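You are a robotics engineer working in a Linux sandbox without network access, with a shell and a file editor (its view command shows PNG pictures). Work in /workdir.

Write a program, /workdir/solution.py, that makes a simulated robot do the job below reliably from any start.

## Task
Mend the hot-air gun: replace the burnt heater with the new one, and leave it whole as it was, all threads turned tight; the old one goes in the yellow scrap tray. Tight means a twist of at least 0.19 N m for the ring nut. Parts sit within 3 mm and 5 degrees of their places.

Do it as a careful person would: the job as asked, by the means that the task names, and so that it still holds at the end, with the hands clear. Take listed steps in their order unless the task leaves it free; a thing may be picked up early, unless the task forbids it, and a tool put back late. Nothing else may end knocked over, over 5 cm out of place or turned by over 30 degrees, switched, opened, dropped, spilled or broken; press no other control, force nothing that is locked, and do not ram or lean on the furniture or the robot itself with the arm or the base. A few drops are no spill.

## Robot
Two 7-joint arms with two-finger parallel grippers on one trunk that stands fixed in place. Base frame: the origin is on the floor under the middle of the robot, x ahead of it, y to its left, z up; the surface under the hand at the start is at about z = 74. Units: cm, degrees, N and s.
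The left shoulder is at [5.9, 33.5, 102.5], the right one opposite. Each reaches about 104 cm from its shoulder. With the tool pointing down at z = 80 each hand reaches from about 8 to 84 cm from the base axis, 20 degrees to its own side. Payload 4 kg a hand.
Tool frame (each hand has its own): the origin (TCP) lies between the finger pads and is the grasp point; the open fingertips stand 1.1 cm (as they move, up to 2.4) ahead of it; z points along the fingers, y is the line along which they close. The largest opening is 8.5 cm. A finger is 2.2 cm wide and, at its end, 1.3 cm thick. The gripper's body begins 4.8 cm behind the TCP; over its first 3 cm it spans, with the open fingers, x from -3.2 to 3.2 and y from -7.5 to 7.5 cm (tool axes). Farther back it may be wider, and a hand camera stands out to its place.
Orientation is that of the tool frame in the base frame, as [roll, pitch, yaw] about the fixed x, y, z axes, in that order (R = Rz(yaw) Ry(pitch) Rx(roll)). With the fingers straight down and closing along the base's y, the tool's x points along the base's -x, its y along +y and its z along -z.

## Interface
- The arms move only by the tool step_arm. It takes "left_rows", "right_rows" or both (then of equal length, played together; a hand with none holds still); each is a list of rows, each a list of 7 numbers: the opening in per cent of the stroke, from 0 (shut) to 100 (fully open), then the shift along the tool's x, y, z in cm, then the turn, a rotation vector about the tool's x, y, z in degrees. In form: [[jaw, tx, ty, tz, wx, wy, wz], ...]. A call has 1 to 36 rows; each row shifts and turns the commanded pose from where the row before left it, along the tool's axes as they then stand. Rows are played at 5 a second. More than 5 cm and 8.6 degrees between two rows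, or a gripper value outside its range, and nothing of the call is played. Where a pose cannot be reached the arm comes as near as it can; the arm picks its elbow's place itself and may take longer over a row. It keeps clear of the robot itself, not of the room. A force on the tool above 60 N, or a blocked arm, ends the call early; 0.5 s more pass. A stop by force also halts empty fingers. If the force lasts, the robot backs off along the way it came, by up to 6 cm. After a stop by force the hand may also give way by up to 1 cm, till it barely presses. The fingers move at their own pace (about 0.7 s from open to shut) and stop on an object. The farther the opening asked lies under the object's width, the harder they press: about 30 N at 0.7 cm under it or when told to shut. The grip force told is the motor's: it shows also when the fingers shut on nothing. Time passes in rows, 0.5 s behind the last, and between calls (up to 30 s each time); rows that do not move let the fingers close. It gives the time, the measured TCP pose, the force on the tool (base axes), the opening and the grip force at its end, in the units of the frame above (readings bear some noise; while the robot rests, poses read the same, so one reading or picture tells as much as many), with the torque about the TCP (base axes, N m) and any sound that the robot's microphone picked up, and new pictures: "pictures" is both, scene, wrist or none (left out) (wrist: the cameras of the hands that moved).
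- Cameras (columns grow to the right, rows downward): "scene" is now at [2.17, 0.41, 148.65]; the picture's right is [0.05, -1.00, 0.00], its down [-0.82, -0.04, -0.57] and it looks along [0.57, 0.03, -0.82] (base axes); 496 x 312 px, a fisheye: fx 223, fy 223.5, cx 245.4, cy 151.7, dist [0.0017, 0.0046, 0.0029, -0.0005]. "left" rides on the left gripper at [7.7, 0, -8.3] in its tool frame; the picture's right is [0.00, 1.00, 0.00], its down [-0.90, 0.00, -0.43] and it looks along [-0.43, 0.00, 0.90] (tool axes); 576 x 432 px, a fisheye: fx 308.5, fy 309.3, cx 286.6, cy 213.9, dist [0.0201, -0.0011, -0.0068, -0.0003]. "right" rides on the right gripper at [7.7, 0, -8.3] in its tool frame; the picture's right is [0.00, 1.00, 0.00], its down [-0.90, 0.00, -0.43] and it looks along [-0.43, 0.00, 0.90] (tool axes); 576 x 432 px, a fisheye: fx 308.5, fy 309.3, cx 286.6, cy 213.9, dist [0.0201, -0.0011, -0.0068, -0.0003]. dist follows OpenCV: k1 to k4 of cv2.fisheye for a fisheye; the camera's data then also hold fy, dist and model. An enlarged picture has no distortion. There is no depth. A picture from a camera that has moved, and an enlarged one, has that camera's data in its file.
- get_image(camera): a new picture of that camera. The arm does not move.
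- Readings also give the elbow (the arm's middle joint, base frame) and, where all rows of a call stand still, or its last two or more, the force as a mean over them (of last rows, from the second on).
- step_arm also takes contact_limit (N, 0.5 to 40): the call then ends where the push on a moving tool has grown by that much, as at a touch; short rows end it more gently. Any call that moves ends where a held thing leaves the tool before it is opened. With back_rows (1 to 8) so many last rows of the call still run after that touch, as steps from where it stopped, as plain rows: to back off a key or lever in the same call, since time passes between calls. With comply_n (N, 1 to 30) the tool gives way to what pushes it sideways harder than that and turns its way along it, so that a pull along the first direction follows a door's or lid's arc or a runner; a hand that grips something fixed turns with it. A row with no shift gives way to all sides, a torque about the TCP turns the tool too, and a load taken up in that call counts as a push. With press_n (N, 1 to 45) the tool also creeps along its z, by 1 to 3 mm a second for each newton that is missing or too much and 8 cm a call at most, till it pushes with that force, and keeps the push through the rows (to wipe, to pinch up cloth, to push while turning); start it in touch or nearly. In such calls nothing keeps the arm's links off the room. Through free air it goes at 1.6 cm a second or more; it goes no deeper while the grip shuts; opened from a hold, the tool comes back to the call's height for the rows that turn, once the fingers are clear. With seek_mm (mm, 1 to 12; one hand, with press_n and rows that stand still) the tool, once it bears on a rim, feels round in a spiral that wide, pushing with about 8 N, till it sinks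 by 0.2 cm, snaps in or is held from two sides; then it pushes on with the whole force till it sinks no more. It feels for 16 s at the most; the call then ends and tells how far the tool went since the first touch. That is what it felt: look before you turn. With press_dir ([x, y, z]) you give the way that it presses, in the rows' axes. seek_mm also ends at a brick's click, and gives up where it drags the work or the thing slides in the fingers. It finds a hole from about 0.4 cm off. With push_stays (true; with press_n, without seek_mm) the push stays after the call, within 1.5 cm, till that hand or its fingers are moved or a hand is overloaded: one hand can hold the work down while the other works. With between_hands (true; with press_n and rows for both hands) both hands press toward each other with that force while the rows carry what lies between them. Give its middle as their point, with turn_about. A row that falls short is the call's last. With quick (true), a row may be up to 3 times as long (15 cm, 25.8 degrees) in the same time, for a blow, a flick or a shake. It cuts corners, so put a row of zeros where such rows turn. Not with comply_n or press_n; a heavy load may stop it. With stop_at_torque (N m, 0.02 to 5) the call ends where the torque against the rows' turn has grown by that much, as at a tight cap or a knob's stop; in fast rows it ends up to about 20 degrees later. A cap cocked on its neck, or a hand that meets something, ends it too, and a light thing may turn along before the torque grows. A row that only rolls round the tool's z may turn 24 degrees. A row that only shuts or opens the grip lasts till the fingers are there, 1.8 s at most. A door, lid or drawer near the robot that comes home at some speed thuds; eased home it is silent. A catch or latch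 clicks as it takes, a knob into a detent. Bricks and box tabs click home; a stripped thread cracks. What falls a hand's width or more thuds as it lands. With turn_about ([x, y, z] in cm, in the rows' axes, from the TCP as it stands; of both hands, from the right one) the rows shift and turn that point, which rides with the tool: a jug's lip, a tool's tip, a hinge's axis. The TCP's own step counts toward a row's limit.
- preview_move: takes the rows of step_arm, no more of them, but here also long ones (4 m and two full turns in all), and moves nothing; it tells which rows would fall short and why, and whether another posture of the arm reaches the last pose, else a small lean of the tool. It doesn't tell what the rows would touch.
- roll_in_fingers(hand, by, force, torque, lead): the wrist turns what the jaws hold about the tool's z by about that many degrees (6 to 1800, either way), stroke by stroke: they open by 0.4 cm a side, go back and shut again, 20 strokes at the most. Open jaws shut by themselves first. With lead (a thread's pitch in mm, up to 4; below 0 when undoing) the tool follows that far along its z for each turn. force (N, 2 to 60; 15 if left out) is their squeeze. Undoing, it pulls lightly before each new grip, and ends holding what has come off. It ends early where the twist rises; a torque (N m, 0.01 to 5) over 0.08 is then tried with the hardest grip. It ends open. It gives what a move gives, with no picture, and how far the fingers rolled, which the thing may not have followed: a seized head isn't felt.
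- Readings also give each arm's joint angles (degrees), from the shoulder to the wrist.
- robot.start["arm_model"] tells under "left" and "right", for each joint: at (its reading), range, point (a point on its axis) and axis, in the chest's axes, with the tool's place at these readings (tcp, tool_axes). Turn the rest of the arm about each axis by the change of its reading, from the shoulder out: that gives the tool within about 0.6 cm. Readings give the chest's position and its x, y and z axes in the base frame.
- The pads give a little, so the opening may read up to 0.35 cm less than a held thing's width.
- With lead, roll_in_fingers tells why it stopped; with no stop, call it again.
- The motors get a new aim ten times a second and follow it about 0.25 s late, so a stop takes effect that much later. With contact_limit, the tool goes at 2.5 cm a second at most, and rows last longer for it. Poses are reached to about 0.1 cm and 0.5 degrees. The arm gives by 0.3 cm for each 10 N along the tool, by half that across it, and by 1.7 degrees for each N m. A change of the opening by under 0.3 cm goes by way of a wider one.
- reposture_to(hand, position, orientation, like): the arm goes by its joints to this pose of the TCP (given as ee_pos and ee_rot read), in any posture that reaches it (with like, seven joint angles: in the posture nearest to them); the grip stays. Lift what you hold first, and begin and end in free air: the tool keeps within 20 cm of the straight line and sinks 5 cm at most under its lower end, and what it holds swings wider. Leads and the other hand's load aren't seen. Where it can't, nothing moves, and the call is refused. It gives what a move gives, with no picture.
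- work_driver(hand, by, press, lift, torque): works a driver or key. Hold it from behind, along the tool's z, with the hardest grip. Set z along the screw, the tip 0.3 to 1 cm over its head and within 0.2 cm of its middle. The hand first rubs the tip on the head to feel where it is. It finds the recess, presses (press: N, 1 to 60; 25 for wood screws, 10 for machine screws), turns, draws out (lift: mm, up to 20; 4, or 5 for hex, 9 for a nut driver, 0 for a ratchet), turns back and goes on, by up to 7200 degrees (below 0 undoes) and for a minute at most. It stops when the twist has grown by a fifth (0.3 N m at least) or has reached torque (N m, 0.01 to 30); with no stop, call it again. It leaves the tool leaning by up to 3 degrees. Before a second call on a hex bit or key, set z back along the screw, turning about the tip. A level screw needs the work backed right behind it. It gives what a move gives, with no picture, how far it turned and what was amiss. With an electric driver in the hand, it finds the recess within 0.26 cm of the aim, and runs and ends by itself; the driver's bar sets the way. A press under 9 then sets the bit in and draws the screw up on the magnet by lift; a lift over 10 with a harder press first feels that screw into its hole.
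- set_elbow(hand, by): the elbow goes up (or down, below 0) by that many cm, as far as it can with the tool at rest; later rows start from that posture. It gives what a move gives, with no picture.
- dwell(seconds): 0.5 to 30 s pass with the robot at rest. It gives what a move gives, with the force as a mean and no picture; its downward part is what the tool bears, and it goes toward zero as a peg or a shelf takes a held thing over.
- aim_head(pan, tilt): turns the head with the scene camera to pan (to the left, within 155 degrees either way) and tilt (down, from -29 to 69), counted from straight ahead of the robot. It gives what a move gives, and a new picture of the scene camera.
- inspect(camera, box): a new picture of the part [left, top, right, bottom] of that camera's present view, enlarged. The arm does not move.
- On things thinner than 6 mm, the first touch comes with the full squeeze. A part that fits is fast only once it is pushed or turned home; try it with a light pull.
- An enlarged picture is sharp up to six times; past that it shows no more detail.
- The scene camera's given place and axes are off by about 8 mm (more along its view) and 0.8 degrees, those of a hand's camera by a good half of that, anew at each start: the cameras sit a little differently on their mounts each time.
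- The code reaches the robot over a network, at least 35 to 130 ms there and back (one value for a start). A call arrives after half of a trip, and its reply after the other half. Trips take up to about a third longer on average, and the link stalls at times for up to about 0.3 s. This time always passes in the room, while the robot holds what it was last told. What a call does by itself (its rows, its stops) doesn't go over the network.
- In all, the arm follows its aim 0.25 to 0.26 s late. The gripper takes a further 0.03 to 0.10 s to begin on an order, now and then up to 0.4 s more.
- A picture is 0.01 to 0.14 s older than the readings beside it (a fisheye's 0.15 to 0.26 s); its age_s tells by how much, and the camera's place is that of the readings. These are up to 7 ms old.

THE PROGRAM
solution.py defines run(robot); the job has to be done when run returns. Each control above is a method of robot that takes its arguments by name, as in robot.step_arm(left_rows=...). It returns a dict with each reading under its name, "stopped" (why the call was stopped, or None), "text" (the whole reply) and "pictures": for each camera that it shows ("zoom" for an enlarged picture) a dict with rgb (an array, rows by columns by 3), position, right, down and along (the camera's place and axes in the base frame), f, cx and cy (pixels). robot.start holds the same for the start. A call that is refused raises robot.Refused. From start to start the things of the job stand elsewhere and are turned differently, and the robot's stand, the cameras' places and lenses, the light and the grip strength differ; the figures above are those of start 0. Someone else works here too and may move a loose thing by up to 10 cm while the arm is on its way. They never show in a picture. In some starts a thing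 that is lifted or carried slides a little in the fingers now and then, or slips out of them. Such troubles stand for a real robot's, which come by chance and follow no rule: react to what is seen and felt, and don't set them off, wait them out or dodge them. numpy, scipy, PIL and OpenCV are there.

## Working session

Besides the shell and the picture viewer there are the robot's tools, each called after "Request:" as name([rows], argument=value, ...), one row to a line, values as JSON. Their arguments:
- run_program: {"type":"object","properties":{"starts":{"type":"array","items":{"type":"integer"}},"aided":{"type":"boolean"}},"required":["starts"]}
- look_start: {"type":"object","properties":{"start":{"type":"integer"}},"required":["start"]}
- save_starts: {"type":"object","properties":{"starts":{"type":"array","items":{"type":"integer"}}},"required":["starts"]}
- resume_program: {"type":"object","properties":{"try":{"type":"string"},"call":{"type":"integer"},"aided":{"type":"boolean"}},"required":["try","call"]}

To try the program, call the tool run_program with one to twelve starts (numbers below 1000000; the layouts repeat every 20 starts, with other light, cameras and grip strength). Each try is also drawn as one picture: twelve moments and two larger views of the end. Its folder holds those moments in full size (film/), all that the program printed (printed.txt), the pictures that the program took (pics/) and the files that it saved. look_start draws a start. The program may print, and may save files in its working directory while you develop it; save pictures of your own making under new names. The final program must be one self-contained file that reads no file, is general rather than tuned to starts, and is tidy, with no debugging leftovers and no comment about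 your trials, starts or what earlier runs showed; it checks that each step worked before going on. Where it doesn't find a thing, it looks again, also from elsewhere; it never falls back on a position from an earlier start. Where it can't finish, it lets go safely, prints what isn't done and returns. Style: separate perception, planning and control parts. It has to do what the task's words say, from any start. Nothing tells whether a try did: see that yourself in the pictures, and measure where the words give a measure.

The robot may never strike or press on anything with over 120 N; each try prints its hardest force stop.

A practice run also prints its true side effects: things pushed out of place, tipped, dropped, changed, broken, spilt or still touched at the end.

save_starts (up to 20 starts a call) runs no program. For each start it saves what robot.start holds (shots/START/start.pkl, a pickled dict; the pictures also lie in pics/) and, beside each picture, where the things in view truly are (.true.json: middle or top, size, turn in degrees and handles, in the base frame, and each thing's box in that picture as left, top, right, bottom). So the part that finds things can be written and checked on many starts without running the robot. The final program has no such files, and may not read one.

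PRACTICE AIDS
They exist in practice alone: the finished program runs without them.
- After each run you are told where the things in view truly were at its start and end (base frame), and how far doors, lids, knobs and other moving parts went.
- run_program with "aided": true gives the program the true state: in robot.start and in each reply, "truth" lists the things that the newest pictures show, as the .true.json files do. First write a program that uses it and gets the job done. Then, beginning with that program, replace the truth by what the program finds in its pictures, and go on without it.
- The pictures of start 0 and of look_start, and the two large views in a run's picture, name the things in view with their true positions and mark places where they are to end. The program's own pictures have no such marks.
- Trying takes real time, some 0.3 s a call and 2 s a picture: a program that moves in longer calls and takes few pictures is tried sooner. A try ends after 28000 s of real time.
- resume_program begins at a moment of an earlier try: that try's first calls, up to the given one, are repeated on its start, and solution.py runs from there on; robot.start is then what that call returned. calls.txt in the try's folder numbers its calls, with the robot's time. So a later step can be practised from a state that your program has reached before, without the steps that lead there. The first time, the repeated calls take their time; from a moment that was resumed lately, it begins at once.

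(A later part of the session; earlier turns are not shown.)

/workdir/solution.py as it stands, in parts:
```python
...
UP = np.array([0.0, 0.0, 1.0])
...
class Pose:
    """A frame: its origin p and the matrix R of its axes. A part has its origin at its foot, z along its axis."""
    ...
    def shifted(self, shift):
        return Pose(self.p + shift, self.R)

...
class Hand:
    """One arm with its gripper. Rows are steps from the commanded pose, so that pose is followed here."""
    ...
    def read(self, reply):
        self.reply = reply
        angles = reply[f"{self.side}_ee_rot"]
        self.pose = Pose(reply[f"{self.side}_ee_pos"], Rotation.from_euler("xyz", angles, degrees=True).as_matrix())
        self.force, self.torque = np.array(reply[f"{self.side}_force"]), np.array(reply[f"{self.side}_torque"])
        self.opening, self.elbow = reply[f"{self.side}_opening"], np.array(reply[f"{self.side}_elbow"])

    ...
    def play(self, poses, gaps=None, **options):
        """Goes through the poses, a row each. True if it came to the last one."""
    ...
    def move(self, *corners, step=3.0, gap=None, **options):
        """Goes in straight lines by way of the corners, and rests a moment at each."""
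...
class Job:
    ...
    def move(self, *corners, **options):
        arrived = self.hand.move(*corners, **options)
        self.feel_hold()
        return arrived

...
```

View /workdir/m.png

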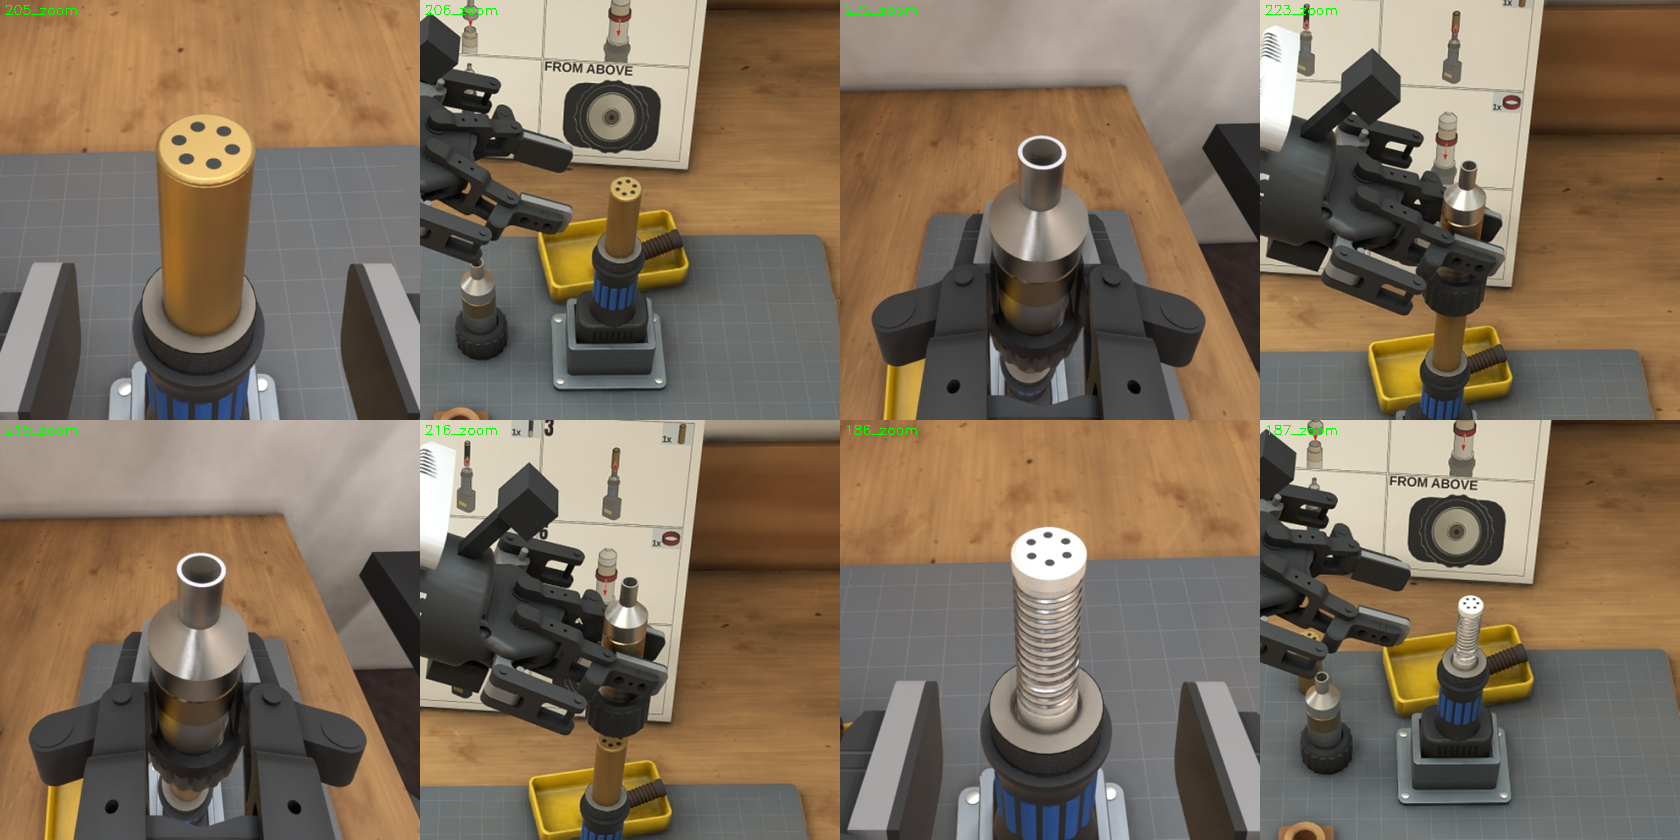

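```bash
cd /workdir; sed -n '180,187p' runs/033_start74/calls.txt; cat > dev/exp_jam.py <<'E'

def run(robot):
    np.set_printoptions(precision=2, suppress=True, linewidth=200)
    hand = Hand(robot, 'left'); hand.gap = 1.9
    def tr(r):
        T = {t['name']: t for t in r.get('truth', [])}
        return {k[:5]: (T[k].get('centre'), T[k].get('tilt')) for k in ('steel barrel', 'mica hood', 'ring nut') if k in T}
    print(hand.pose.p, hand.force)
    for i in range(12):
        hand.play([hand.aim.shifted(-0.12 * UP)] * 3); hand.trust = 1000
        print(i, hand.aim.p, hand.pose.p, hand.force, hand.torque, hand.reply['stopped'])
        if hand.force[2] > 18: break
    print(tr(robot.get_image(camera='scene')))
E
cat src/*.py dev/exp_jam.py > solution.py
```

```text
180 348.9 s inspect
181 349.3 s inspect
182 349.6 s inspect
183 351.2 s step_arm
184 353.5 s step_arm
185 354.2 s step_arm
186 355.6 s step_arm
187 355.6 s inspect
```

Request:
resume_program(try="033_start74", call=185, aided=true)

```text
start 74: the program ran to its end; ended at 369 s after 12 calls; force stops 0; side effects: wj barrel is still touched; picture: runs/034_start74/film.png
truly, at the start (base frame, cm): new heater middle [45.3, 4.5, 79.2], turned -90.0 degrees; steel barrel middle [53.3, -7.5, 92.4], turned -90.0 degrees; air nozzle middle [53.3, -7.5, 97.0], turned -90.0 degrees; ring nut middle [53.3, -7.5, 89.0], turned -90.0 degrees; scrap yellow top [62.7, -8.3, 75.3], turned 100.0 degrees; hot-air gun handle middle [53.3, -7.5, 82.0], turned -90.0 degrees; hot-air gun board middle [52.3, -7.5, 76.5], turned -90.0 degrees; yellow scrap tray middle [62.7, -8.3, 76.1], turned 100.0 degrees
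truly, at the end (base frame, cm): new heater middle [53.3, -7.6, 90.7], turned -89.0 degrees; mica hood middle [53.2, -7.7, 91.7], turned -78.0 degrees; steel barrel middle [53.0, -7.6, 98.6], turned -88.0 degrees; air nozzle middle [52.9, -7.6, 103.2], turned -88.0 degrees; ring nut middle [53.2, -7.6, 95.1], turned 32.0 degrees; burnt heater middle [62.8, -10.2, 77.1], turned -115.0 degrees; scrap yellow top [62.7, -8.3, 75.3], turned 100.0 degrees; hot-air gun handle middle [53.3, -7.5, 82.0], turned -90.0 degrees; hot-air gun board middle [52.3, -7.5, 76.5], turned -90.0 degrees; yellow scrap tray middle [62.7, -8.3, 76.1], turned 100.0 degrees; hot-air gun leaflet middle [86.2, 3.8, 87.3], turned -96.0 degrees
[53.04 -7.65 99.22] [ 0.  -0.1 -0.1]
0 [53.04 -7.65 99.16] [53.04 -7.65 99.22] [0.  0.6 2.6] [-0.03  0.01 -0.01] None
1 [53.04 -7.65 99.06] [53.04 -7.65 99.22] [-0.3  0.1  4.8] [-0.06 -0.02  0.01] None
2 [53.04 -7.65 98.98] [53.03 -7.63 99.22] [0.1 0.1 6.3] [-0.05 -0.03  0.01] None
3 [53.04 -7.65 98.9 ] [53.03 -7.63 99.22] [-0.5  0.8  6. ] [-0.09 -0.04 -0.03] None
4 [53.04 -7.65 98.84] [53.03 -7.68 99.21] [-0.6 -0.7  9.1] [-0.07 -0.05  0.  ] None
5 [53.03 -7.66 98.78] [53.02 -7.74 99.24] [-0.1  0.1 10.1] [-0.13 -0.01  0.02] None
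6 [53.03 -7.68 98.73] [53.   -7.82 99.21] [-0.6 -0.3 12.3] [-0.1  -0.01  0.01] None
7 [53.03 -7.7  98.68] [52.99 -7.82 99.2 ] [ 0.2 -0.2 12.7] [-0.14 -0.03  0.02] None
8 [53.02 -7.71 98.64] [52.99 -7.83 99.2 ] [-0.5  0.2 14.4] [-0.17 -0.05  0.01] None
9 [53.02 -7.74 98.61] [53.02 -7.9  99.18] [ 0.  -0.6 16.9] [-0.19 -0.04 -0.04] None
10 [53.01 -7.86 99.18] [53.01 -7.86 99.18] [-1.2 -0.7 19.9] [-0.21 -0.08  0.  ] None
{'steel': ([53.0, -7.6, 98.6], 1), 'ring ': ([53.2, -7.6, 95.1], 1)}
```

```bash
cd /workdir; cat > dev/exp_jam.py <<'E'

def run(robot):
    np.set_printoptions(precision=2, suppress=True, linewidth=200)
    hand = Hand(robot, 'left'); hand.gap = 1.9
    top = hand.pose; print(top.p)
    for dx, dy in [(53.0, -7.86), (53.1, -7.86), (53.2, -7.86), (53.3, -7.86), (53.4, -7.86), (53.5, -7.86), (53.6, -7.86), (53.3, -8.16), (53.3, -8.06), (53.3, -7.96), (53.3, -7.76), (53.3, -7.66), (53.3, -7.56)]:
        start = Pose([dx, dy, 100.2], top.R)
        hand.move(start, step=0.5); free = hand.pose.p; line = f'{dx} {dy} free {free - start.p}'
        for limit in (3, 6, 10):
            ok = hand.move(Pose([*hand.aim.p[:2], 97.6], hand.aim.R), step=0.4, contact_limit=limit)
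            line += f' | {limit}: {hand.pose.p - [dx, dy, 93.09]} {hand.force.round(1)}'
            if ok: break
        print(line)
        hand.move(Pose([*hand.aim.p[:2], 100.2], hand.aim.R), step=0.5)
E
cat src/*.py dev/exp_jam.py > solution.py
```

```text
(no output)
```

Request:
resume_program(try="033_start74", call=183, aided=true)

```text
start 74: the program ran to its end; ended at 431 s after 56 calls; force stops 0; side effects: wj barrel is still touched; picture: runs/035_start74/film.png
truly, at the start (base frame, cm): new heater middle [45.3, 4.5, 79.2], turned -90.0 degrees; steel barrel middle [53.3, -7.5, 92.4], turned -90.0 degrees; air nozzle middle [53.3, -7.5, 97.0], turned -90.0 degrees; ring nut middle [53.3, -7.5, 89.0], turned -90.0 degrees; scrap yellow top [62.7, -8.3, 75.3], turned 100.0 degrees; hot-air gun handle middle [53.3, -7.5, 82.0], turned -90.0 degrees; hot-air gun board middle [52.3, -7.5, 76.5], turned -90.0 degrees; yellow scrap tray middle [62.7, -8.3, 76.1], turned 100.0 degrees
truly, at the end (base frame, cm): new heater middle [53.4, -7.5, 90.7], turned -88.0 degrees; mica hood middle [53.4, -7.5, 91.7], turned -86.0 degrees; steel barrel middle [53.4, -7.3, 99.6], turned -88.0 degrees; air nozzle middle [53.3, -7.4, 104.2], turned -88.0 degrees; ring nut middle [53.5, -7.3, 96.1], turned 32.0 degrees; burnt heater middle [62.8, -10.2, 77.1], turned -115.0 degrees; scrap yellow top [62.7, -8.3, 75.3], turned 100.0 degrees; hot-air gun handle middle [53.3, -7.5, 82.0], turned -90.0 degrees; hot-air gun board middle [52.3, -7.5, 76.5], turned -90.0 degrees; yellow scrap tray middle [62.7, -8.3, 76.1], turned 100.0 degrees; hot-air gun leaflet middle [86.2, 3.8, 87.3], turned -96.0 degrees
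[ 53.01  -7.55 101.31]
53.0 -7.86 free [-0.08 -0.11 -0.01] | 3: [-0.06 -0.12  4.4 ] [-0.2 -1.1 -1.2]
53.1 -7.86 free [-0.02  0.1  -0.09] | 3: [0.16 0.05 5.72] [-0.6  0.3 -1. ] | 6: [0.04 0.03 4.67] [ 1.   0.4 -1.4]
53.2 -7.86 free [ 0.02 -0.07  0.05] | 3: [-0.1   0.14  4.52] [ 0.7  0.1 -0.3]
53.3 -7.86 free [-0.1  -0.03 -0.08] | 3: [-0.01  0.04  4.48] [-0.9  0.  -0.8]
53.4 -7.86 free [-0.02  0.06 -0.05] | 3: [ 0.03 -0.02  5.8 ] [-0.7  0.8  0. ] | 6: [0.   0.03 5.79] [-1.1  1.2  0.4] | 10: [ 0.   -0.06  5.7 ] [-0.1  1.4 -0.6]
53.5 -7.86 free [-0.04  0.09  0.  ] | 3: [0.04 0.   6.12] [-0.8 -1.1  0.4] | 6: [-0.09  0.06  6.14] [-0.1 -1.6  1.6] | 10: [-0.04  0.07  6.14] [ 0.  -0.7  1.2]
53.6 -7.86 free [0.01 0.08 0.04] | 3: [-0.03 -0.09  6.13] [-0.5  0.1  0.4] | 6: [ 0.   -0.07  6.13] [-0.1 -0.4  0.5] | 10: [-0.02 -0.1   6.13] [0.5 0.6 0.5]
53.3 -8.16 free [0.06 0.06 0.13] | 3: [-0.02 -0.01  6.11] [ 0.7 -0.1  0. ] | 6: [0.02 0.12 6.1 ] [0.  0.6 0.5] | 10: [0.04 0.07 6.1 ] [-0.3  0.6  0.5]
53.3 -8.06 free [0.   0.06 0.09] | 3: [-0.05 -0.05  6.1 ] [0.2 0.3 0.1] | 6: [-0.06  0.    6.05] [-0.3  0.1 -0.7] | 10: [-0.06  0.01  4.56] [ 0.   0.6 -1. ]
53.3 -7.96 free [ 0.03 -0.13 -0.05] | 3: [0.1  0.03 5.76] [-0.3  0.7 -0.2] | 6: [0.11 0.01 5.76] [-0.5 -0.4  0.1] | 10: [0.11 0.01 5.69] [ 0.1 -0.7 -1.9]
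53.3 -7.76 free [ 0.01 -0.04  0.05] | 3: [0.07 0.03 4.34] [-0.7  0.6 -0.7]
53.3 -7.66 free [ 0.1   0.11 -0.01] | 3: [-0.04  0.04  6.12] [ 0.7 -0.1  0.1] | 6: [-0.04  0.06  6.12] [ 0.  -0.1  0.4] | 10: [-0.04  0.11  6.13] [-0.8 -0.3  0.7]
53.3 -7.56 free [-0.07  0.02  0.01] | 3: [ 0.02 -0.01  6.14] [0.9 1.  1.4] | 6: [ 0.01 -0.06  6.14] [0.1 0.6 0.4] | 10: [ 0.03 -0.01  6.14] [ 0.1 -0.3  0.6]
```

```bash
cd /workdir; cat > dev/exp_jam.py <<'E'

def run(robot):
    np.set_printoptions(precision=2, suppress=True, linewidth=200)
    hand = Hand(robot, 'left'); hand.gap = 1.9
    top = hand.pose; print(top.p)
    for dx, dy in [(53.4, -7.86), (53.55, -7.86), (52.85, -7.86), (53.3, -8.16), (53.3, -7.96), (53.3, -7.56), (53.0, -8.1), (53.0, -7.6)]:
        start = Pose([dx, dy, 100.2], top.R)
        hand.move(start, step=0.5); line = f'{dx} {dy}'
        ok = hand.move(Pose([*hand.aim.p[:2], 97.6], hand.aim.R), step=0.4, contact_limit=3)
        line += f' | {hand.pose.p - [53.25, -7.86, 93.09]} {hand.force.round(1)}'
        if not ok:
            t = hand.reply['t']
            r = robot.step_arm(left_rows=[[100 * 1.9 / 8.5, 0, 0, 0, 0, 0, 0]] * 2, press_n=5, seek_mm=4, press_dir=(-hand.aim.R[2]).tolist(), pictures='none')
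            hand.read(r); hand.aim, hand.trust = hand.pose, 1
            line += f' seek {hand.pose.p - [53.25, -7.86, 93.09]} {hand.force.round(1)} {r["t"] - t:.1f}s ' + ' '.join(l for l in r['text'].split('\n') if not l.startswith(('t:', 'left_', 'right_', 'chest', 'head pan', 'truth')))[:300]
        print(line)
        hand.move(Pose([*hand.aim.p[:2], 100.2], hand.aim.R), step=0.5)
        T = {t['name']: t for t in robot.get_image(camera='scene')['truth']}
        print('    ', {k[:5]: T[k].get('centre') for k in ('steel barrel', 'mica hood') if k in T}, hand.pose.p)
E
cat src/*.py dev/exp_jam.py > solution.py
```

```text
(no output)
```

Request:
resume_program(try="033_start74", call=183, aided=true)

```text
start 74: the program ran to its end; ended at 425 s after 34 calls; force stops 0; side effects: wj gun was pushed out of place; wj barrel is still touched; picture: runs/036_start74/film.png
truly, at the start (base frame, cm): new heater middle [45.3, 4.5, 79.2], turned -90.0 degrees; steel barrel middle [53.3, -7.5, 92.4], turned -90.0 degrees; air nozzle middle [53.3, -7.5, 97.0], turned -90.0 degrees; ring nut middle [53.3, -7.5, 89.0], turned -90.0 degrees; scrap yellow top [62.7, -8.3, 75.3], turned 100.0 degrees; hot-air gun handle middle [53.3, -7.5, 82.0], turned -90.0 degrees; hot-air gun board middle [52.3, -7.5, 76.5], turned -90.0 degrees; yellow scrap tray middle [62.7, -8.3, 76.1], turned 100.0 degrees
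truly, at the end (base frame, cm): mica hood middle [53.1, -7.3, 98.3], turned -81.0 degrees; steel barrel middle [53.1, -7.3, 99.7], turned -87.0 degrees; air nozzle middle [53.0, -7.4, 104.3], turned -87.0 degrees; ring nut middle [53.1, -7.2, 96.2], turned 33.0 degrees; burnt heater middle [62.8, -10.2, 77.1], turned -115.0 degrees; scrap yellow top [62.7, -8.3, 75.3], turned 100.0 degrees; hot-air gun handle middle [53.2, -7.0, 88.6], turned -90.0 degrees; hot-air gun board middle [52.3, -7.5, 76.5], turned -90.0 degrees; yellow scrap tray middle [62.7, -8.3, 76.1], turned 100.0 degrees; hot-air gun leaflet middle [86.2, 3.8, 87.3], turned -96.0 degrees
[ 53.01  -7.55 101.31]
53.4 -7.86 | [ 0.06 -0.12  4.43] [-0.3 -1.1 -1.2]
     {'steel': [53.4, -7.6, 99.5], 'mica ': [53.3, -7.5, 92.9]} [ 53.45  -7.88 100.09]
53.55 -7.86 | [0.41 0.13 4.52] [ 0.2  0.7 -0.8]
     {'steel': [53.6, -7.6, 99.7], 'mica ': [53.4, -7.5, 93.0]} [ 53.55  -7.89 100.27]
52.85 -7.86 | [-0.35 -0.14  6.11] [ 0.2 -1.1  1. ] seek [0.05 0.17 5.78] [-0.2 -0.8  5.2] 17.2s left joints allow a turn about the tool's z of: [150.0, -310.0] the left tool went since the first touch: [0.38, 0.32, -0.31]
     {'steel': [53.4, -7.4, 99.3], 'mica ': [53.4, -7.5, 92.7]} [53.37 -7.67 99.89]
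53.3 -8.16 | [ 0.14 -0.32  5.79] [-0.6  0.6  1. ] seek [ 0.02 -0.53 -0.02] [0.6 0.6 0.6] 11.9s left joints allow a turn about the tool's z of: [140.0, -310.0] the left tool went since the first touch: [-0.15, -0.19, -5.77] stopped in row 2 (left hand): it sank and bears again, or is held from two sides; the commanded pose is now the measured one
     {'steel': [53.1, -8.1, 99.7], 'mica ': [53.1, -8.0, 98.3]} [ 53.11  -8.42 100.2 ]
53.3 -7.96 | [ 0.07 -0.15  4.5 ] [-0.2  1.  -2.7]
     {'steel': [53.4, -7.7, 99.6], 'mica ': [53.4, -7.7, 98.2]} [ 53.39  -8.03 100.16]
53.3 -7.56 | [0.01 0.26 4.48] [-0.5  0.  -2.1]
     {'steel': [53.3, -7.3, 99.8], 'mica ': [53.3, -7.3, 98.4]} [ 53.3   -7.57 100.35]
53.0 -8.1 | [-0.21 -0.33  4.45] [ 0.2  0.  -3.3]
     {'steel': [53.1, -7.8, 99.7], 'mica ': [53.1, -7.8, 98.3]} [ 53.05  -8.13 100.27]
53.0 -7.6 | [-0.24  0.32  4.61] [ 0.2 -0.2 -2.6]
     {'steel': [53.1, -7.3, 99.7], 'mica ': [53.1, -7.3, 98.3]} [ 53.07  -7.65 100.24]
```

```bash
cd /workdir && wc -l src/*.py && cat src/60_job.py
```

```text
  100 src/10_geometry.py
  110 src/20_shapes.py
  249 src/30_vision.py
  244 src/35_scene.py
  419 src/40_planning.py
  144 src/50_control.py
  671 src/60_job.py
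 1937 total


# ======================================================================================
# Control: the job
# ======================================================================================
NUT_WIDTH, NUT_GRIP, NUT_GAP = 4.3, 3.5, 5.7
TIGHT_TORQUE = 0.42     # N m; safely over the 0.19 that is asked, far under what the fingers can pass on
DRAGGING_TORQUE = 0.7   # N m; a nut that binds this hard may drag the board along, so the gun is looked for anew
SLIDE_MARGIN = 1.5      # a part is carried this much higher than it needs, in case it slides down in the fingers
ELBOW_UP = [0, 35, -30, 70, 15, 80, 130]    # joint angles of a posture from which all the work is in reach
SURVEY = [((-5, 4, 19), 15, 95), ((-3, 8, 19), 90, 85), ((-1, 7, 19), 160, 75),
          ((-3, 12, 17), 95, 75), ((-2, 14, 11.5), 88, 45), ((0, 10, 6.5), 85, 20)]


class Job:
    def __init__(self, robot):
        self.robot = robot
        self.hand, self.idle = Hand(robot, "left"), Hand(robot, "right")
        self.cameras, self.reach = Cameras(robot, self.hand), Reach(robot.start, "left")
        self.bench = None
        self.usual = self.swing = None  # the azimuth that the hand works from, and its range at the nut
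        self.nut_home = None            # height of the tight nut over the neck
        self.ribs = None                # where the handle's ribs show, counted from the neck
        self.part = self.held = None    # what the hand holds, and its pose in tool axes
        self.unturned = None            # the azimuth at which the held part is turned as it was at first
        self.turns = {}                 # part: by how much it stands turned
        self.lookouts = []              # poses of the tool high over the bench, each with a picture from the outset

    # ---------------------------------------------------------------- looking round
    def find_gun(self):
        """The barrel's sighting in the head's camera."""
        level = 75.0
        for pan, tilt in ((0, 55), (-25, 52), (25, 52), (0, 40), (0, 67)):
            self.cameras.aim_head(pan, tilt)
            whole = View(self.cameras.head)
            middle = whole.cast(whole.centre, level + NECK_HEIGHT)
            view = self.cameras.close_from_head([middle], 29)
            for foot in sweep(view, BARREL, middle, 30, count=3):
                close = self.cameras.close_from_head([foot + BARREL.middle * UP], 8)
                sighting = close and sight_upright(close, BARREL, foot, 0.8, depth=2.4)
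                if sighting and sighting.quality > GOOD_FIT:
                    return sighting
        raise Failure("the gun is nowhere to be seen")

    def survey(self):
        """Looks at the bench from all round, which also tells how the cameras really sit."""
        hand, cameras = self.hand, self.cameras
        self.idle.move(Pose([32, -28, 123], FINGERS_DOWN))
        from_head = self.find_gun()
        neck = from_head.pose.p
        hand.take_posture(Pose(neck + (-5, 4, 24), attitude(15, 95)), ELBOW_UP)
        sightings = []
        for index, (offset, azimuth, dip) in enumerate(SURVEY):
            hand.move(Pose(neck + offset, attitude(azimuth, dip)))
            if index == 3:
                continue
            if index < 3:
                self.lookouts.append((hand.aim, cameras.wide().picture))
            sighting = cameras.upright(BARREL, neck, 1.8 if sightings else 3.2, depth=2.4, step=0.12)
            if sighting:
                sightings.append(sighting)
                neck = np.mean([s.pose.p for s in sightings], 0)
        if len(sightings) < 3:
            raise Failure("the hand's camera doesn't see the gun clearly")
        cameras.mount, neck = calibrate(sightings, neck, 10)
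        cameras.head_mount, _ = calibrate([from_head], neck, 0.001)
        bench = self.bench = Bench(neck)
        bench.places = {part: Pose(neck + part.seat * UP) for part in (BARREL_SET, MICA_HOOD, OLD_ELEMENT)}
        self.nut_home, self.ribs = self.nut_height(), self.see_ribs() - neck
        self.map_bench([View(picture, cameras.mount) for _, picture in self.lookouts[::2]])
        self.usual = plan_usual_azimuth(bench, self.reach)
        self.swing = plan_swing(bench, self.reach)

    def map_bench(self, views):
        """Finds the leaflet, the mat, the tray and the new heater in these two wide views, or else in further ones."""
        bench = self.bench
        bench.leaflet = find_leaflet(views[1], bench.centre) or find_leaflet(views[0], bench.centre)
        bench.mat = find_mat(views, bench.centre)
        if bench.mat is None:
            bench.mat = find_mat(list(self.overviews()), bench.centre)
        if bench.mat is None:
            raise Failure("the mat is nowhere to be seen")
        bench.spots = plan_spots(bench, views)
        self.find_tray(views)
        feet = [foot for view in views for foot in sweep(view, SEATED_HEATER, bench.centre + RACK_HEIGHT * UP, 30, count=1)]
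        if len(feet) == 2 and np.linalg.norm(feet[0] - feet[1]) < 1:
            bench.places[NEW_ELEMENT] = Pose(np.mean(feet, 0))
        elif not any(self.find_standing(view, NEW_ELEMENT, bench.level + RACK_HEIGHT) for view in self.overviews()):
            raise Failure("the new heater is nowhere to be seen")
        bench.rack = bench.places[NEW_ELEMENT].p

    def overviews(self):
        """Wide pictures of the bench from high up, one viewpoint after the other."""
        for tool, _ in self.lookouts:
            self.travel(tool, None if self.part else FULL_GAP)
            yield self.cameras.wide()

    def find_tray(self, views=()):
        def best_of(views):
            sightings = [find_tray(view, self.bench.centre) for view in views]
            return max((s for s in sightings if s), key=lambda s: s.quality, default=None)

        best = best_of(views)
        later = self.overviews()
        while not best or best.quality < 0.6:
            view = next(later, None)
            if view is None:
                raise Failure("the scrap tray is nowhere to be seen")
            best = best_of([view])
        self.bench.tray = Pose(best.pose.p, turn([0, 0, bearing(best.pose.R[:, 0])]))

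    def find_standing(self, view, part, level):
        """Searches the overview for the part, standing with its foot about at that level. True if its place is known then."""
        for foot in sweep(view, part.standing, self.bench.neck * FLAT + level * UP, 30, count=3):
            sighting = self.cameras.upright(part.standing, foot, 0.8, depth=1.2)
            if sighting and sighting.quality > 0.7 and not self.bench.neighbour(sighting.pose.p, 2, but=part):
                self.bench.note(part, sighting.pose.p)
                return True
        return False

    def find_fallen(self, part):
        """Searches the bench for a part that has fallen. Gives its sighting if it lies; if it stands, notes its place."""
        bench, cameras, best = self.bench, self.cameras, None
        for view, earlier in zip(self.overviews(), (View(picture, cameras.mount) for _, picture in self.lookouts)):
            if self.find_standing(view, part, bench.level):
                return None
            for spot in find_changes(view, earlier, bench.centre + part.width / 2 * UP):
                close = cameras.close([spot], 8)
                sighting = close and find_lying(close, part.lying, spot)
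                if not sighting or not is_new(sighting, view, earlier) or (part is NEW_ELEMENT and not is_pale(sighting)):
                    continue
                if sighting.quality > CLEAR_FIT:
                    return sighting
                if sighting.quality > (best.quality if best else SURE_FIT):
                    best = sighting
        if best is None:
            raise Failure(f"the {part.name} is nowhere to be seen")
        return best

    def settle(self, sighting):
        """The sighting's pose; over the gun, where parts have to meet, the head's camera has a say."""
        near = np.linalg.norm((sighting.pose.p - self.bench.neck) * FLAT) < 4
        return self.cameras.with_head(sighting) if near else sighting.pose

    def locate(self, shape, foot, reach, **options):
        """The foot of the upright shape near that place, or None if it isn't there."""
        sighting = self.cameras.upright(shape, foot, reach, **options)
        return sighting and self.settle(sighting)

    def see_ribs(self):
        """Where the head's camera sees the handle's ribs."""
        expected = self.bench.neck - RIBS_DEPTH * UP
        for margin in (14, 20, 28):
            seen = find_ribs(self.cameras.close_from_head([expected], margin), expected)
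            if seen is not None:
                return seen
        raise Failure("the gun's handle is nowhere to be seen")

    def watch_gun(self):
        """Follows the gun if it has been pushed since the hand's camera last saw it."""
        neck = self.see_ribs() - self.ribs
        if np.linalg.norm(neck - self.bench.neck) > 0.7:
            self.bench.move_gun(neck)

    def nut_height(self):
        """Height of the nut's lower edge over the neck's top."""
        neck = self.bench.neck
        view = self.cameras.close([neck + 1.5 * UP, neck - UP], 3.5)
        sighting = Sighting(view, NUT, Pose(neck - 0.8 * UP))
        sighting.search(lattice((0.15, 0.15, 1.0), (0.05, 0.05, 0.05)), 0.05)
        sighting.refine([0.1, 0.1, 1, 0.3, 0.3, 1], prior=Pose(neck))
        return sighting.pose.p[2] - neck[2]

    def feel_hold(self):
        """Makes sure that the fingers still have the part between them."""
        if self.part and self.hand.reply["stopped"]:
            self.hand.set_gap(self.hand.gap)
        if self.part and abs(self.hand.opening - self.part.width) > 0.5:
            part, self.part = self.part, None
            raise Dropped(part, "has left the hand")

    def check_hold(self):
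        """Looks how the part sits in the fingers now."""
        part, pose = self.part, self.hand.pose @ self.held
        view = self.cameras.close([pose.along(part.shape.height), pose.p], part.shape.radius + 1.2)
        tool = self.cameras.tool_at(view)
        sighting = sight_held(view, tool, part, self.held)
        if sighting.quality > 0.45:
            self.held = tool.inverse() @ self.settle(sighting)

    # ---------------------------------------------------------------- moving
    def move(self, *corners, **options):
        arrived = self.hand.move(*corners, **options)
        self.feel_hold()
        return arrived

    def route(self, goal, gap=None):
        load = self.part and self.part.balls(self.held)
        gap = self.part.width if self.part else max(self.hand.gap, gap or 0)
        return plan_route(self.bench, self.reach, self.hand.aim, goal, gap, load)

    def can_reach(self, goal, height, gap=None):
        """Whether the arm can go to so far over the goal and then down to it."""
        return self.hand.can_follow(*self.route(goal.shifted(height * UP), gap), goal)

    def travel(self, goal, gap=None):
        if not self.move(*self.route(goal, gap), gap=gap):
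            raise Failure("the arm was stopped on its way")
        self.hand.raise_elbow(self.bench.level + 22)

    def lower(self, goal, force=3.0):
        """Goes down to the goal and a little farther, till it touches. Gives how far over the goal that was."""
        self.move(goal.shifted(-0.6 * UP), step=0.4, contact_limit=force)
        return self.hand.pose.p[2] - goal.p[2]

    def lift(self, height):
        self.move(self.hand.aim.shifted(height * UP), step=1.0)
        self.check_hold()

    def let_go(self, gap):
        part, self.part = self.part, None
        self.bench.places[part] = Pose((self.hand.pose @ self.held).p)
        self.hand.set_gap(gap)

    def let_stand(self):
        """Lets go of the upright part, draws the hand back and looks where the part stands."""
        part = self.part
        self.let_go(working_gap(part))
        self.move(backed(self.hand.aim), step=1.5)
        seen = self.locate(part.standing, self.bench.places[part].p, 1.5, depth=1.2)
        if not seen:
            raise Dropped(part, "doesn't stand where it was put")
        self.bench.note(part, seen.p)

    # ---------------------------------------------------------------- handling parts
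    def approach(self, part, foot, wanted, blocked=()):
        """The azimuth and dip for an upright part; where there is no clear way to it, one that may brush something."""
        for rooms in ((1.0, 0.3), (-0.2, -0.7)):
            approach = plan_approach(self.bench, self.reach, part, foot, wanted, blocked, rooms)
            if approach:
                return approach
        raise Failure(f"the hand can't get at the {part.name}")

    def face(self, part, gap, wanted, blocked=()):
        """Brings the open hand before an upright part and looks exactly where that stands. Gives its azimuth and dip."""
        bench = self.bench
        for _ in range(5):
            foot = bench.places[part].p
            approach = self.approach(part, foot, wanted, blocked)
            self.travel(backed(side_grasp(part, foot, *approach)), gap)
            seen = self.locate(part.standing, foot, 1.5)
            if seen:
                bench.note(part, seen.p)
                if np.linalg.norm(seen.p - foot) < 0.8:
                    return approach
            elif not any(self.find_standing(view, part, foot[2]) for view in self.overviews()):
                raise Dropped(part, "no longer stands")
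        raise Failure(f"the {part.name} isn't seen clearly")

    def take(self, part, shallow=0.0):
        """Grips an upright part from the side."""
        hand, bench = self.hand, self.bench
        turned, blocked = self.turns.get(part, 0), []
        for _ in range(5):
            azimuth, dip = self.face(part, working_gap(part), self.usual + turned, blocked)
            grasp = backed(side_grasp(part, bench.places[part].p, azimuth, dip), shallow)
            if self.move(grasp, step=0.5, contact_limit=4):
                hand.set_gap(part.width - 0.8)
                if abs(hand.opening - part.width) < 0.4:
                    self.part, self.held = part, hand.pose.inverse() @ bench.places.pop(part)
                    self.held.p[1], self.unturned = 0, azimuth - turned
                    return
                hand.set_gap(working_gap(part))
            elif hand.reply["stopped"]:
                blocked.append(azimuth)
            self.move(backed(grasp))
        raise Failure(f"the {part.name} could not be gripped")

    def park(self, *avoid):
        """Stands the held part on a free spot. avoid: points, each with the distance to keep from it."""
        part, avoid = self.part, list(avoid)
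        for _ in range(4):
            spot, azimuth = plan_parking(self.bench, self.reach, part, self.usual, avoid)
< truncated lines 293-348 >
...ench.places[part]
                self.move(hand.aim.shifted(14 * UP), step=1.5)
                if not tray_is_filled(self.cameras.wide(), bench.tray):
                    raise Dropped(part, "isn't in the tray")
                return
            self.move(goal.shifted(12 * UP))
        raise Failure(f"the {part.name} could not be laid in the tray")

    # ---------------------------------------------------------------- parts that have fallen
    def hover_over(self, part, pose, to_stand, blocked=()):
        """Brings the open hand over the best grasp of the lying part that is unlike the blocked ones. Gives it, or None."""
        gap = part.width + PICKING_PLAY
        grasps = [grasp for grasp in plan_picking(self.bench, self.reach, part, pose, to_stand, 0.3 if to_stand else -1.2)
                  if all(np.linalg.norm(grasp.along(-8) - other.along(-8)) > 2.5 for other in blocked)]
        for grasp in grasps[:6]:
            if self.can_reach(grasp, PICKING_HOVER, gap):
                self.travel(grasp.shifted(PICKING_HOVER * UP), gap)
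                return grasp
        return None

    def pick_up(self, part, from_above):
        """Grips a lying part from above, if it can be done with its top toward the camera. True if it is known to be so."""
        hand, shape = self.hand, part.lying
        choices = [(False, True), (True, True), (False, False)] if part.shape.holes else [(False, True), (False, False)]
        for flipped, to_stand in choices[-1:] if part is OLD_ELEMENT else choices:
            def oriented(pose):
                return end_for_end(shape, pose) if flipped else pose

            pose = from_above.pose
            if not self.hover_over(part, oriented(pose), to_stand):
                continue
            view = self.cameras.close([pose.p, pose.along(shape.height)], 3.5)
            near = sight_lying(view, shape, pose, 2.0, 2.4, hand=(hand.pose, hand.gap))
            if to_stand and part.shape.holes and not shows_holes(view, part.shape, oriented(near.pose)):
                continue
            pose = oriented(fuse(from_above, near) if near.quality > GOOD_FIT else pose)
            if self.reach_down(part, pose, to_stand):
                self.grip(part, pose)
                self.move(hand.aim.shifted(PICKING_HOVER * UP), step=1.0)
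                return to_stand
        raise Failure(f"the hand can't get at the {part.name} where it lies")

    def reach_down(self, part, pose, to_stand):
        """Brings the open fingers down round the lying part, in another way if they meet something. True if they got there."""
        blocked = []
        for _ in range(4):
            grasp = self.hover_over(part, pose, to_stand, blocked)
            if grasp is None:
                break
            if self.lower(grasp) < 1.2:
                self.move(self.hand.aim.shifted(0.25 * UP))
                return True
            blocked.append(grasp)
            self.move(grasp.shifted(PICKING_HOVER * UP), step=1.0)
        return False

    def make_room(self, part, pose):
        """Takes away another part that stands close to this one, which is at that pose. True if there was one."""
        bench, middle = self.bench, pose.along(part.shape.middle)
        neighbour = bench.neighbour(middle, 9, but=part)
        if neighbour is None:
            return False
        bench.places[part] = pose
        self.take(neighbour)
        self.lift(3)
        self.park((middle, 11))
        return True

    def grip(self, part, pose):
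        """Shuts the fingers on the part, which is at that pose."""
        self.hand.set_gap(part.width - 0.8)
        self.part, self.held, self.unturned = part, self.hand.pose.inverse() @ pose, self.usual
        self.held.p[1] = 0
        self.feel_hold()

    def lay_aside(self):
        """Lays a part that was picked up as it lay on a spot where the hand gets at it better."""
        part, hand = self.part, self.hand
        goals = plan_relaying(self.bench, self.reach, part, self.held, attitude_angles(hand.aim.R)[1])
        goal = next((goal for goal in goals if self.can_reach(goal, PICKING_HOVER)), None)
        if goal is None:
            raise Failure(f"there is no room to lay the {part.name} down")
        self.travel(goal.shifted(PICKING_HOVER * UP))
        self.lower(goal.shifted(-UP), force=2.0)
        self.let_go(part.width + PICKING_PLAY)
        self.move(goal.shifted(PICKING_HOVER * UP), step=1.0)

    def recover_from_gun(self, part):
        """True if the part has fallen on to the gun. Unless it sits in its place there, it is taken down."""
        bench = self.bench
        home, rise = bench.neck + part.seat * UP, part.engage + part.skirt
        bench.places[part] = Pose(home + rise * UP)
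        self.travel(backed(side_grasp(part, home + rise / 2 * UP, self.usual), 11), FULL_GAP)
        del bench.places[part]
        seated = self.cameras.upright(part.standing, home, 0.5)
        if seated and seated.quality > CLEAR_FIT and seated.pose.p[2] < home[2] + 0.4:
            bench.note(part, self.settle(seated).p)
            self.face(part, working_gap(part), self.usual)
            return True
        view = self.cameras.close([home, home + (rise + part.shape.height) * UP], 3.5)
        sighting = sight_perched(view, part.standing, home, rise)
        if sighting.quality < SURE_FIT:
            return False
        pose = coaxial(Pose(home), self.settle(sighting))
        grasp = pose @ side_grasp(part, np.zeros(3), self.usual)
        self.move(backed(grasp, 9))
        self.move(grasp, step=0.5, gap=working_gap(part) + 1, contact_limit=4)
        self.grip(part, pose)
        self.move(self.hand.aim.shifted((home[2] + rise + 1.5 - pose.p[2]) * pose.R[:, 2]), step=0.8)
        self.check_hold()
        self.park()
        return True

    def recover_from_bench(self, part):
        """Finds the part on the bench and stands it up if it lies. The burnt heater stays in the tray, or else in the hand."""
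        bench = self.bench
        for _ in range(6):
            bench.places.pop(part, None)
            sighting = self.find_fallen(part)
            if sighting is None:
                if not plan_approach(bench, self.reach, part, bench.places[part].p, self.usual):
                    self.make_room(part, bench.places[part])
                return
            pose = sighting.pose
            if part is OLD_ELEMENT and bench.in_tray(pose.p, pose.along(HEATER.height)):
                return
            if not plan_picking(bench, self.reach, part, pose, False, 0.7) and self.make_room(part, pose):
                continue
            top_up = self.pick_up(part, sighting)
            if part is OLD_ELEMENT:
                return
            if top_up:
                self.check_hold()
                if can_stand(self.held):
                    return self.park()
            self.lay_aside()
        raise Failure(f"the {part.name} could not be stood up again")

    def recover(self, part):
        """Draws the hand back and up from where the part was lost, then sees where that has gone."""
        hand = self.hand
        self.bench.places.pop(part, None)
        hand.set_gap(max(hand.gap, part.width + PICKING_PLAY))
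        self.move(backed(hand.aim), step=1.0, contact_limit=4)
        self.move(Pose(hand.aim.p * FLAT + self.lookouts[0][0].p[2] * UP, hand.aim.R))
        if not self.recover_from_gun(part):
            self.recover_from_bench(part)

    # ---------------------------------------------------------------- the ring nut
    def at_nut(self, azimuth):
        return Pose(self.bench.neck + 0.65 * UP, attitude(azimuth, SIDE_DIP))

    def go_to_nut(self):
        for _ in range(3):
            self.face(BARREL_SET, NUT_GAP, self.usual)
            self.travel(backed(self.at_nut(self.usual)))
            if self.move(self.at_nut(self.usual), step=0.5, contact_limit=5):
                return
            self.move(backed(self.hand.aim), step=1.5)
        raise Failure("something is in the way at the nut")

    def leave_nut(self):
        self.hand.set_gap(NUT_GAP)
        self.move(self.at_nut(self.usual))
        self.move(backed(self.hand.aim, 8), step=1.5)

    def regrip_nut(self, azimuth):
        """Opens, swings to the azimuth and grips the nut."""
        hand = self.hand
        for _ in range(3):
            poses = [hand.aim] + glide(hand.aim, self.at_nut(azimuth), swing=8.5)
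            hand.play(poses + poses[-1:], [NUT_GAP] * len(poses) + [NUT_GRIP])
            if abs(hand.opening - NUT_WIDTH) < 0.5:
                return
            self.leave_nut()
            self.go_to_nut()
        raise Failure("the nut is not between the fingers")

    def undo_nut(self, angle):
        hand, (low, high) = self.hand, self.swing
        self.go_to_nut()
        for _ in range(int(np.ceil(angle / (high - low)))):
            self.regrip_nut(low)
            hand.play(glide(hand.aim, self.at_nut(high), swing=8.5))
            if hand.torque[2] < -DRAGGING_TORQUE:
                self.leave_nut()
                self.go_to_nut()
        self.leave_nut()

    def do_up_nut(self):
        """Turns the nut on till it holds against the twist that counts as tight."""
        hand, (low, high) = self.hand, self.swing
        self.go_to_nut()
        for _ in range(int(2 * 360 * NUT_TRAVEL / THREAD_PITCH / (high - low))):
            self.regrip_nut(high)
            if hand.play(glide(hand.aim, self.at_nut(low), swing=8.5), stop_at_torque=0.2):
                continue
            for azimuth in np.arange(attitude_angles(hand.aim.R)[0], low, -2.5)[1:]:
                hand.play([self.at_nut(azimuth)])
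                if hand.torque[2] > TIGHT_TORQUE:
                    self.leave_nut()
                    return
                if hand.torque[2] < 0.08:
                    break
        raise Failure("the nut doesn't come tight")

    # ---------------------------------------------------------------- the steps
    def barrel_is_free(self):
        """Lifts the held barrel a little and looks whether the handle stays behind."""
        before = self.see_ribs()
        self.move(self.hand.aim.shifted(1.2 * UP), step=0.4)
        return np.linalg.norm(self.see_ribs() - before) < 0.5

    def raise_barrel(self, height):
        """Lifts the barrel, and wiggles it as long as the mica hood is wedged in it. True if the hood is down then.

        A barrel that has slid down in the fingers isn't wiggled, since they would work its nozzle loose.
        """
        neck, stage = self.bench.neck, self.hand.aim.shifted(height * UP)
        for poses in [glide(self.hand.aim, stage, 0.8) + [stage]] + 4 * list(plan_wiggles(stage)):
            self.hand.play(poses)
            self.feel_hold()
            if hood_is_down(self.cameras.close_from_head([neck], 5), neck):
                return True
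            self.check_hold()
            if grip_height(self.held) > BARREL_SET.grip + 1.2:
                break
        return False

    def remove_barrel(self):
        if not self.bench.in_gun(BARREL_SET):
            return
        for angle in (360 * NUT_TRAVEL / THREAD_PITCH + 90, 200, 200, 200, 200):
            self.undo_nut(angle)
            self.take(BARREL_SET)
            seated = self.hand.aim
            if self.barrel_is_free() and self.raise_barrel(3.2) and self.raise_barrel(4.0):
                self.lift(0.6)
                return self.park()
            self.lower(seated)
            self.let_stand()
        raise Failure("the barrel doesn't come off")

    def remove_hood(self):
        if self.bench.in_gun(MICA_HOOD):
            self.take(MICA_HOOD)
            self.lift(MICA_HOOD.engage + 1.2)
            self.park()

    def remove_heater(self):
        if OLD_ELEMENT in self.bench.places:
            self.take(OLD_ELEMENT, SHALLOW)
            self.lift(SOCKET_DEPTH + 1.5)
        if self.part:
            self.discard()
        self.travel(backed(side_grasp(NEW_ELEMENT, self.bench.neck - SOCKET_DEPTH * UP, self.usual)))
        self.watch_gun()
        seen = self.locate(NECK, self.bench.neck, 0.6)
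        if seen:
            self.bench.move_gun(seen.p)

    def install(self, part):
        for attempt in itertools.count():
            if self.bench.is_home(part):
                return
            if attempt == 3:
                raise Failure(f"the {part.name} doesn't sit in its place")
            clear = part.engage + part.skirt + 1.0 if self.bench.in_gun(part) else 3
            self.take(part)
            self.lift(clear)
            self.fit()

    def tighten(self):
        for _ in range(3):
            self.do_up_nut()
            self.travel(Pose(self.bench.neck + SURVEY[-1][0], attitude(*SURVEY[-1][1:])))
            if self.nut_height() < self.nut_home + 0.25:
                return
            self.undo_nut(360)
        raise Failure("the nut binds before it is home")

    def withdraw(self):
        """Sets down what the hand still holds, and takes the hand clear of the bench."""
        hand = self.hand
        if self.part and can_stand(self.held):
            with contextlib.suppress(Failure):
                self.park()
        if self.part:
            hand.move(hand.aim.shifted(-30 * UP), step=0.5, contact_limit=3)
            self.let_go(self.part.width + LAYING_PLAY)
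        if hand.gap == NUT_GRIP:
            hand.set_gap(NUT_GAP)
        if self.bench:
            self.move(backed(hand.aim, 5), step=1.5)
            self.travel(Pose(self.bench.neck + (-3, 18, 22), attitude(85, 50)))

    def carry_out(self, step):
        """Does the step; if a part falls on the way, recovers it and goes on from there."""
        fallen = None
        for _ in range(6):
            try:
                if fallen:
                    self.recover(fallen.part)
                return step()
            except Dropped as drop:
                fallen = drop
        raise fallen

    def steps(self):
        return [("look over the bench", self.survey),
                ("take off the ring nut and the barrel", self.remove_barrel),
                ("take off the mica hood", self.remove_hood),
                ("put the burnt heater in the scrap tray", self.remove_heater),
                ("fit the new heater", lambda: self.install(NEW_ELEMENT)),
                ("put the mica hood back", lambda: self.install(MICA_HOOD)),
                ("put the barrel back", lambda: self.install(BARREL_SET)),
                ("turn the ring nut tight", self.tighten)]


def run(robot):
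    job = Job(robot)
    steps = job.steps()
    try:
        while steps:
            job.carry_out(steps[0][1])
            del steps[0]
        print("The gun is mended.")
    except Exception as failure:
        print(f"Stopped: {failure}. Not done: {'; '.join(name for name, _ in steps)}.")
    try:
        job.withdraw()
    except Exception as failure:
        print(f"The hand isn't clear of the bench: {failure}.")
```

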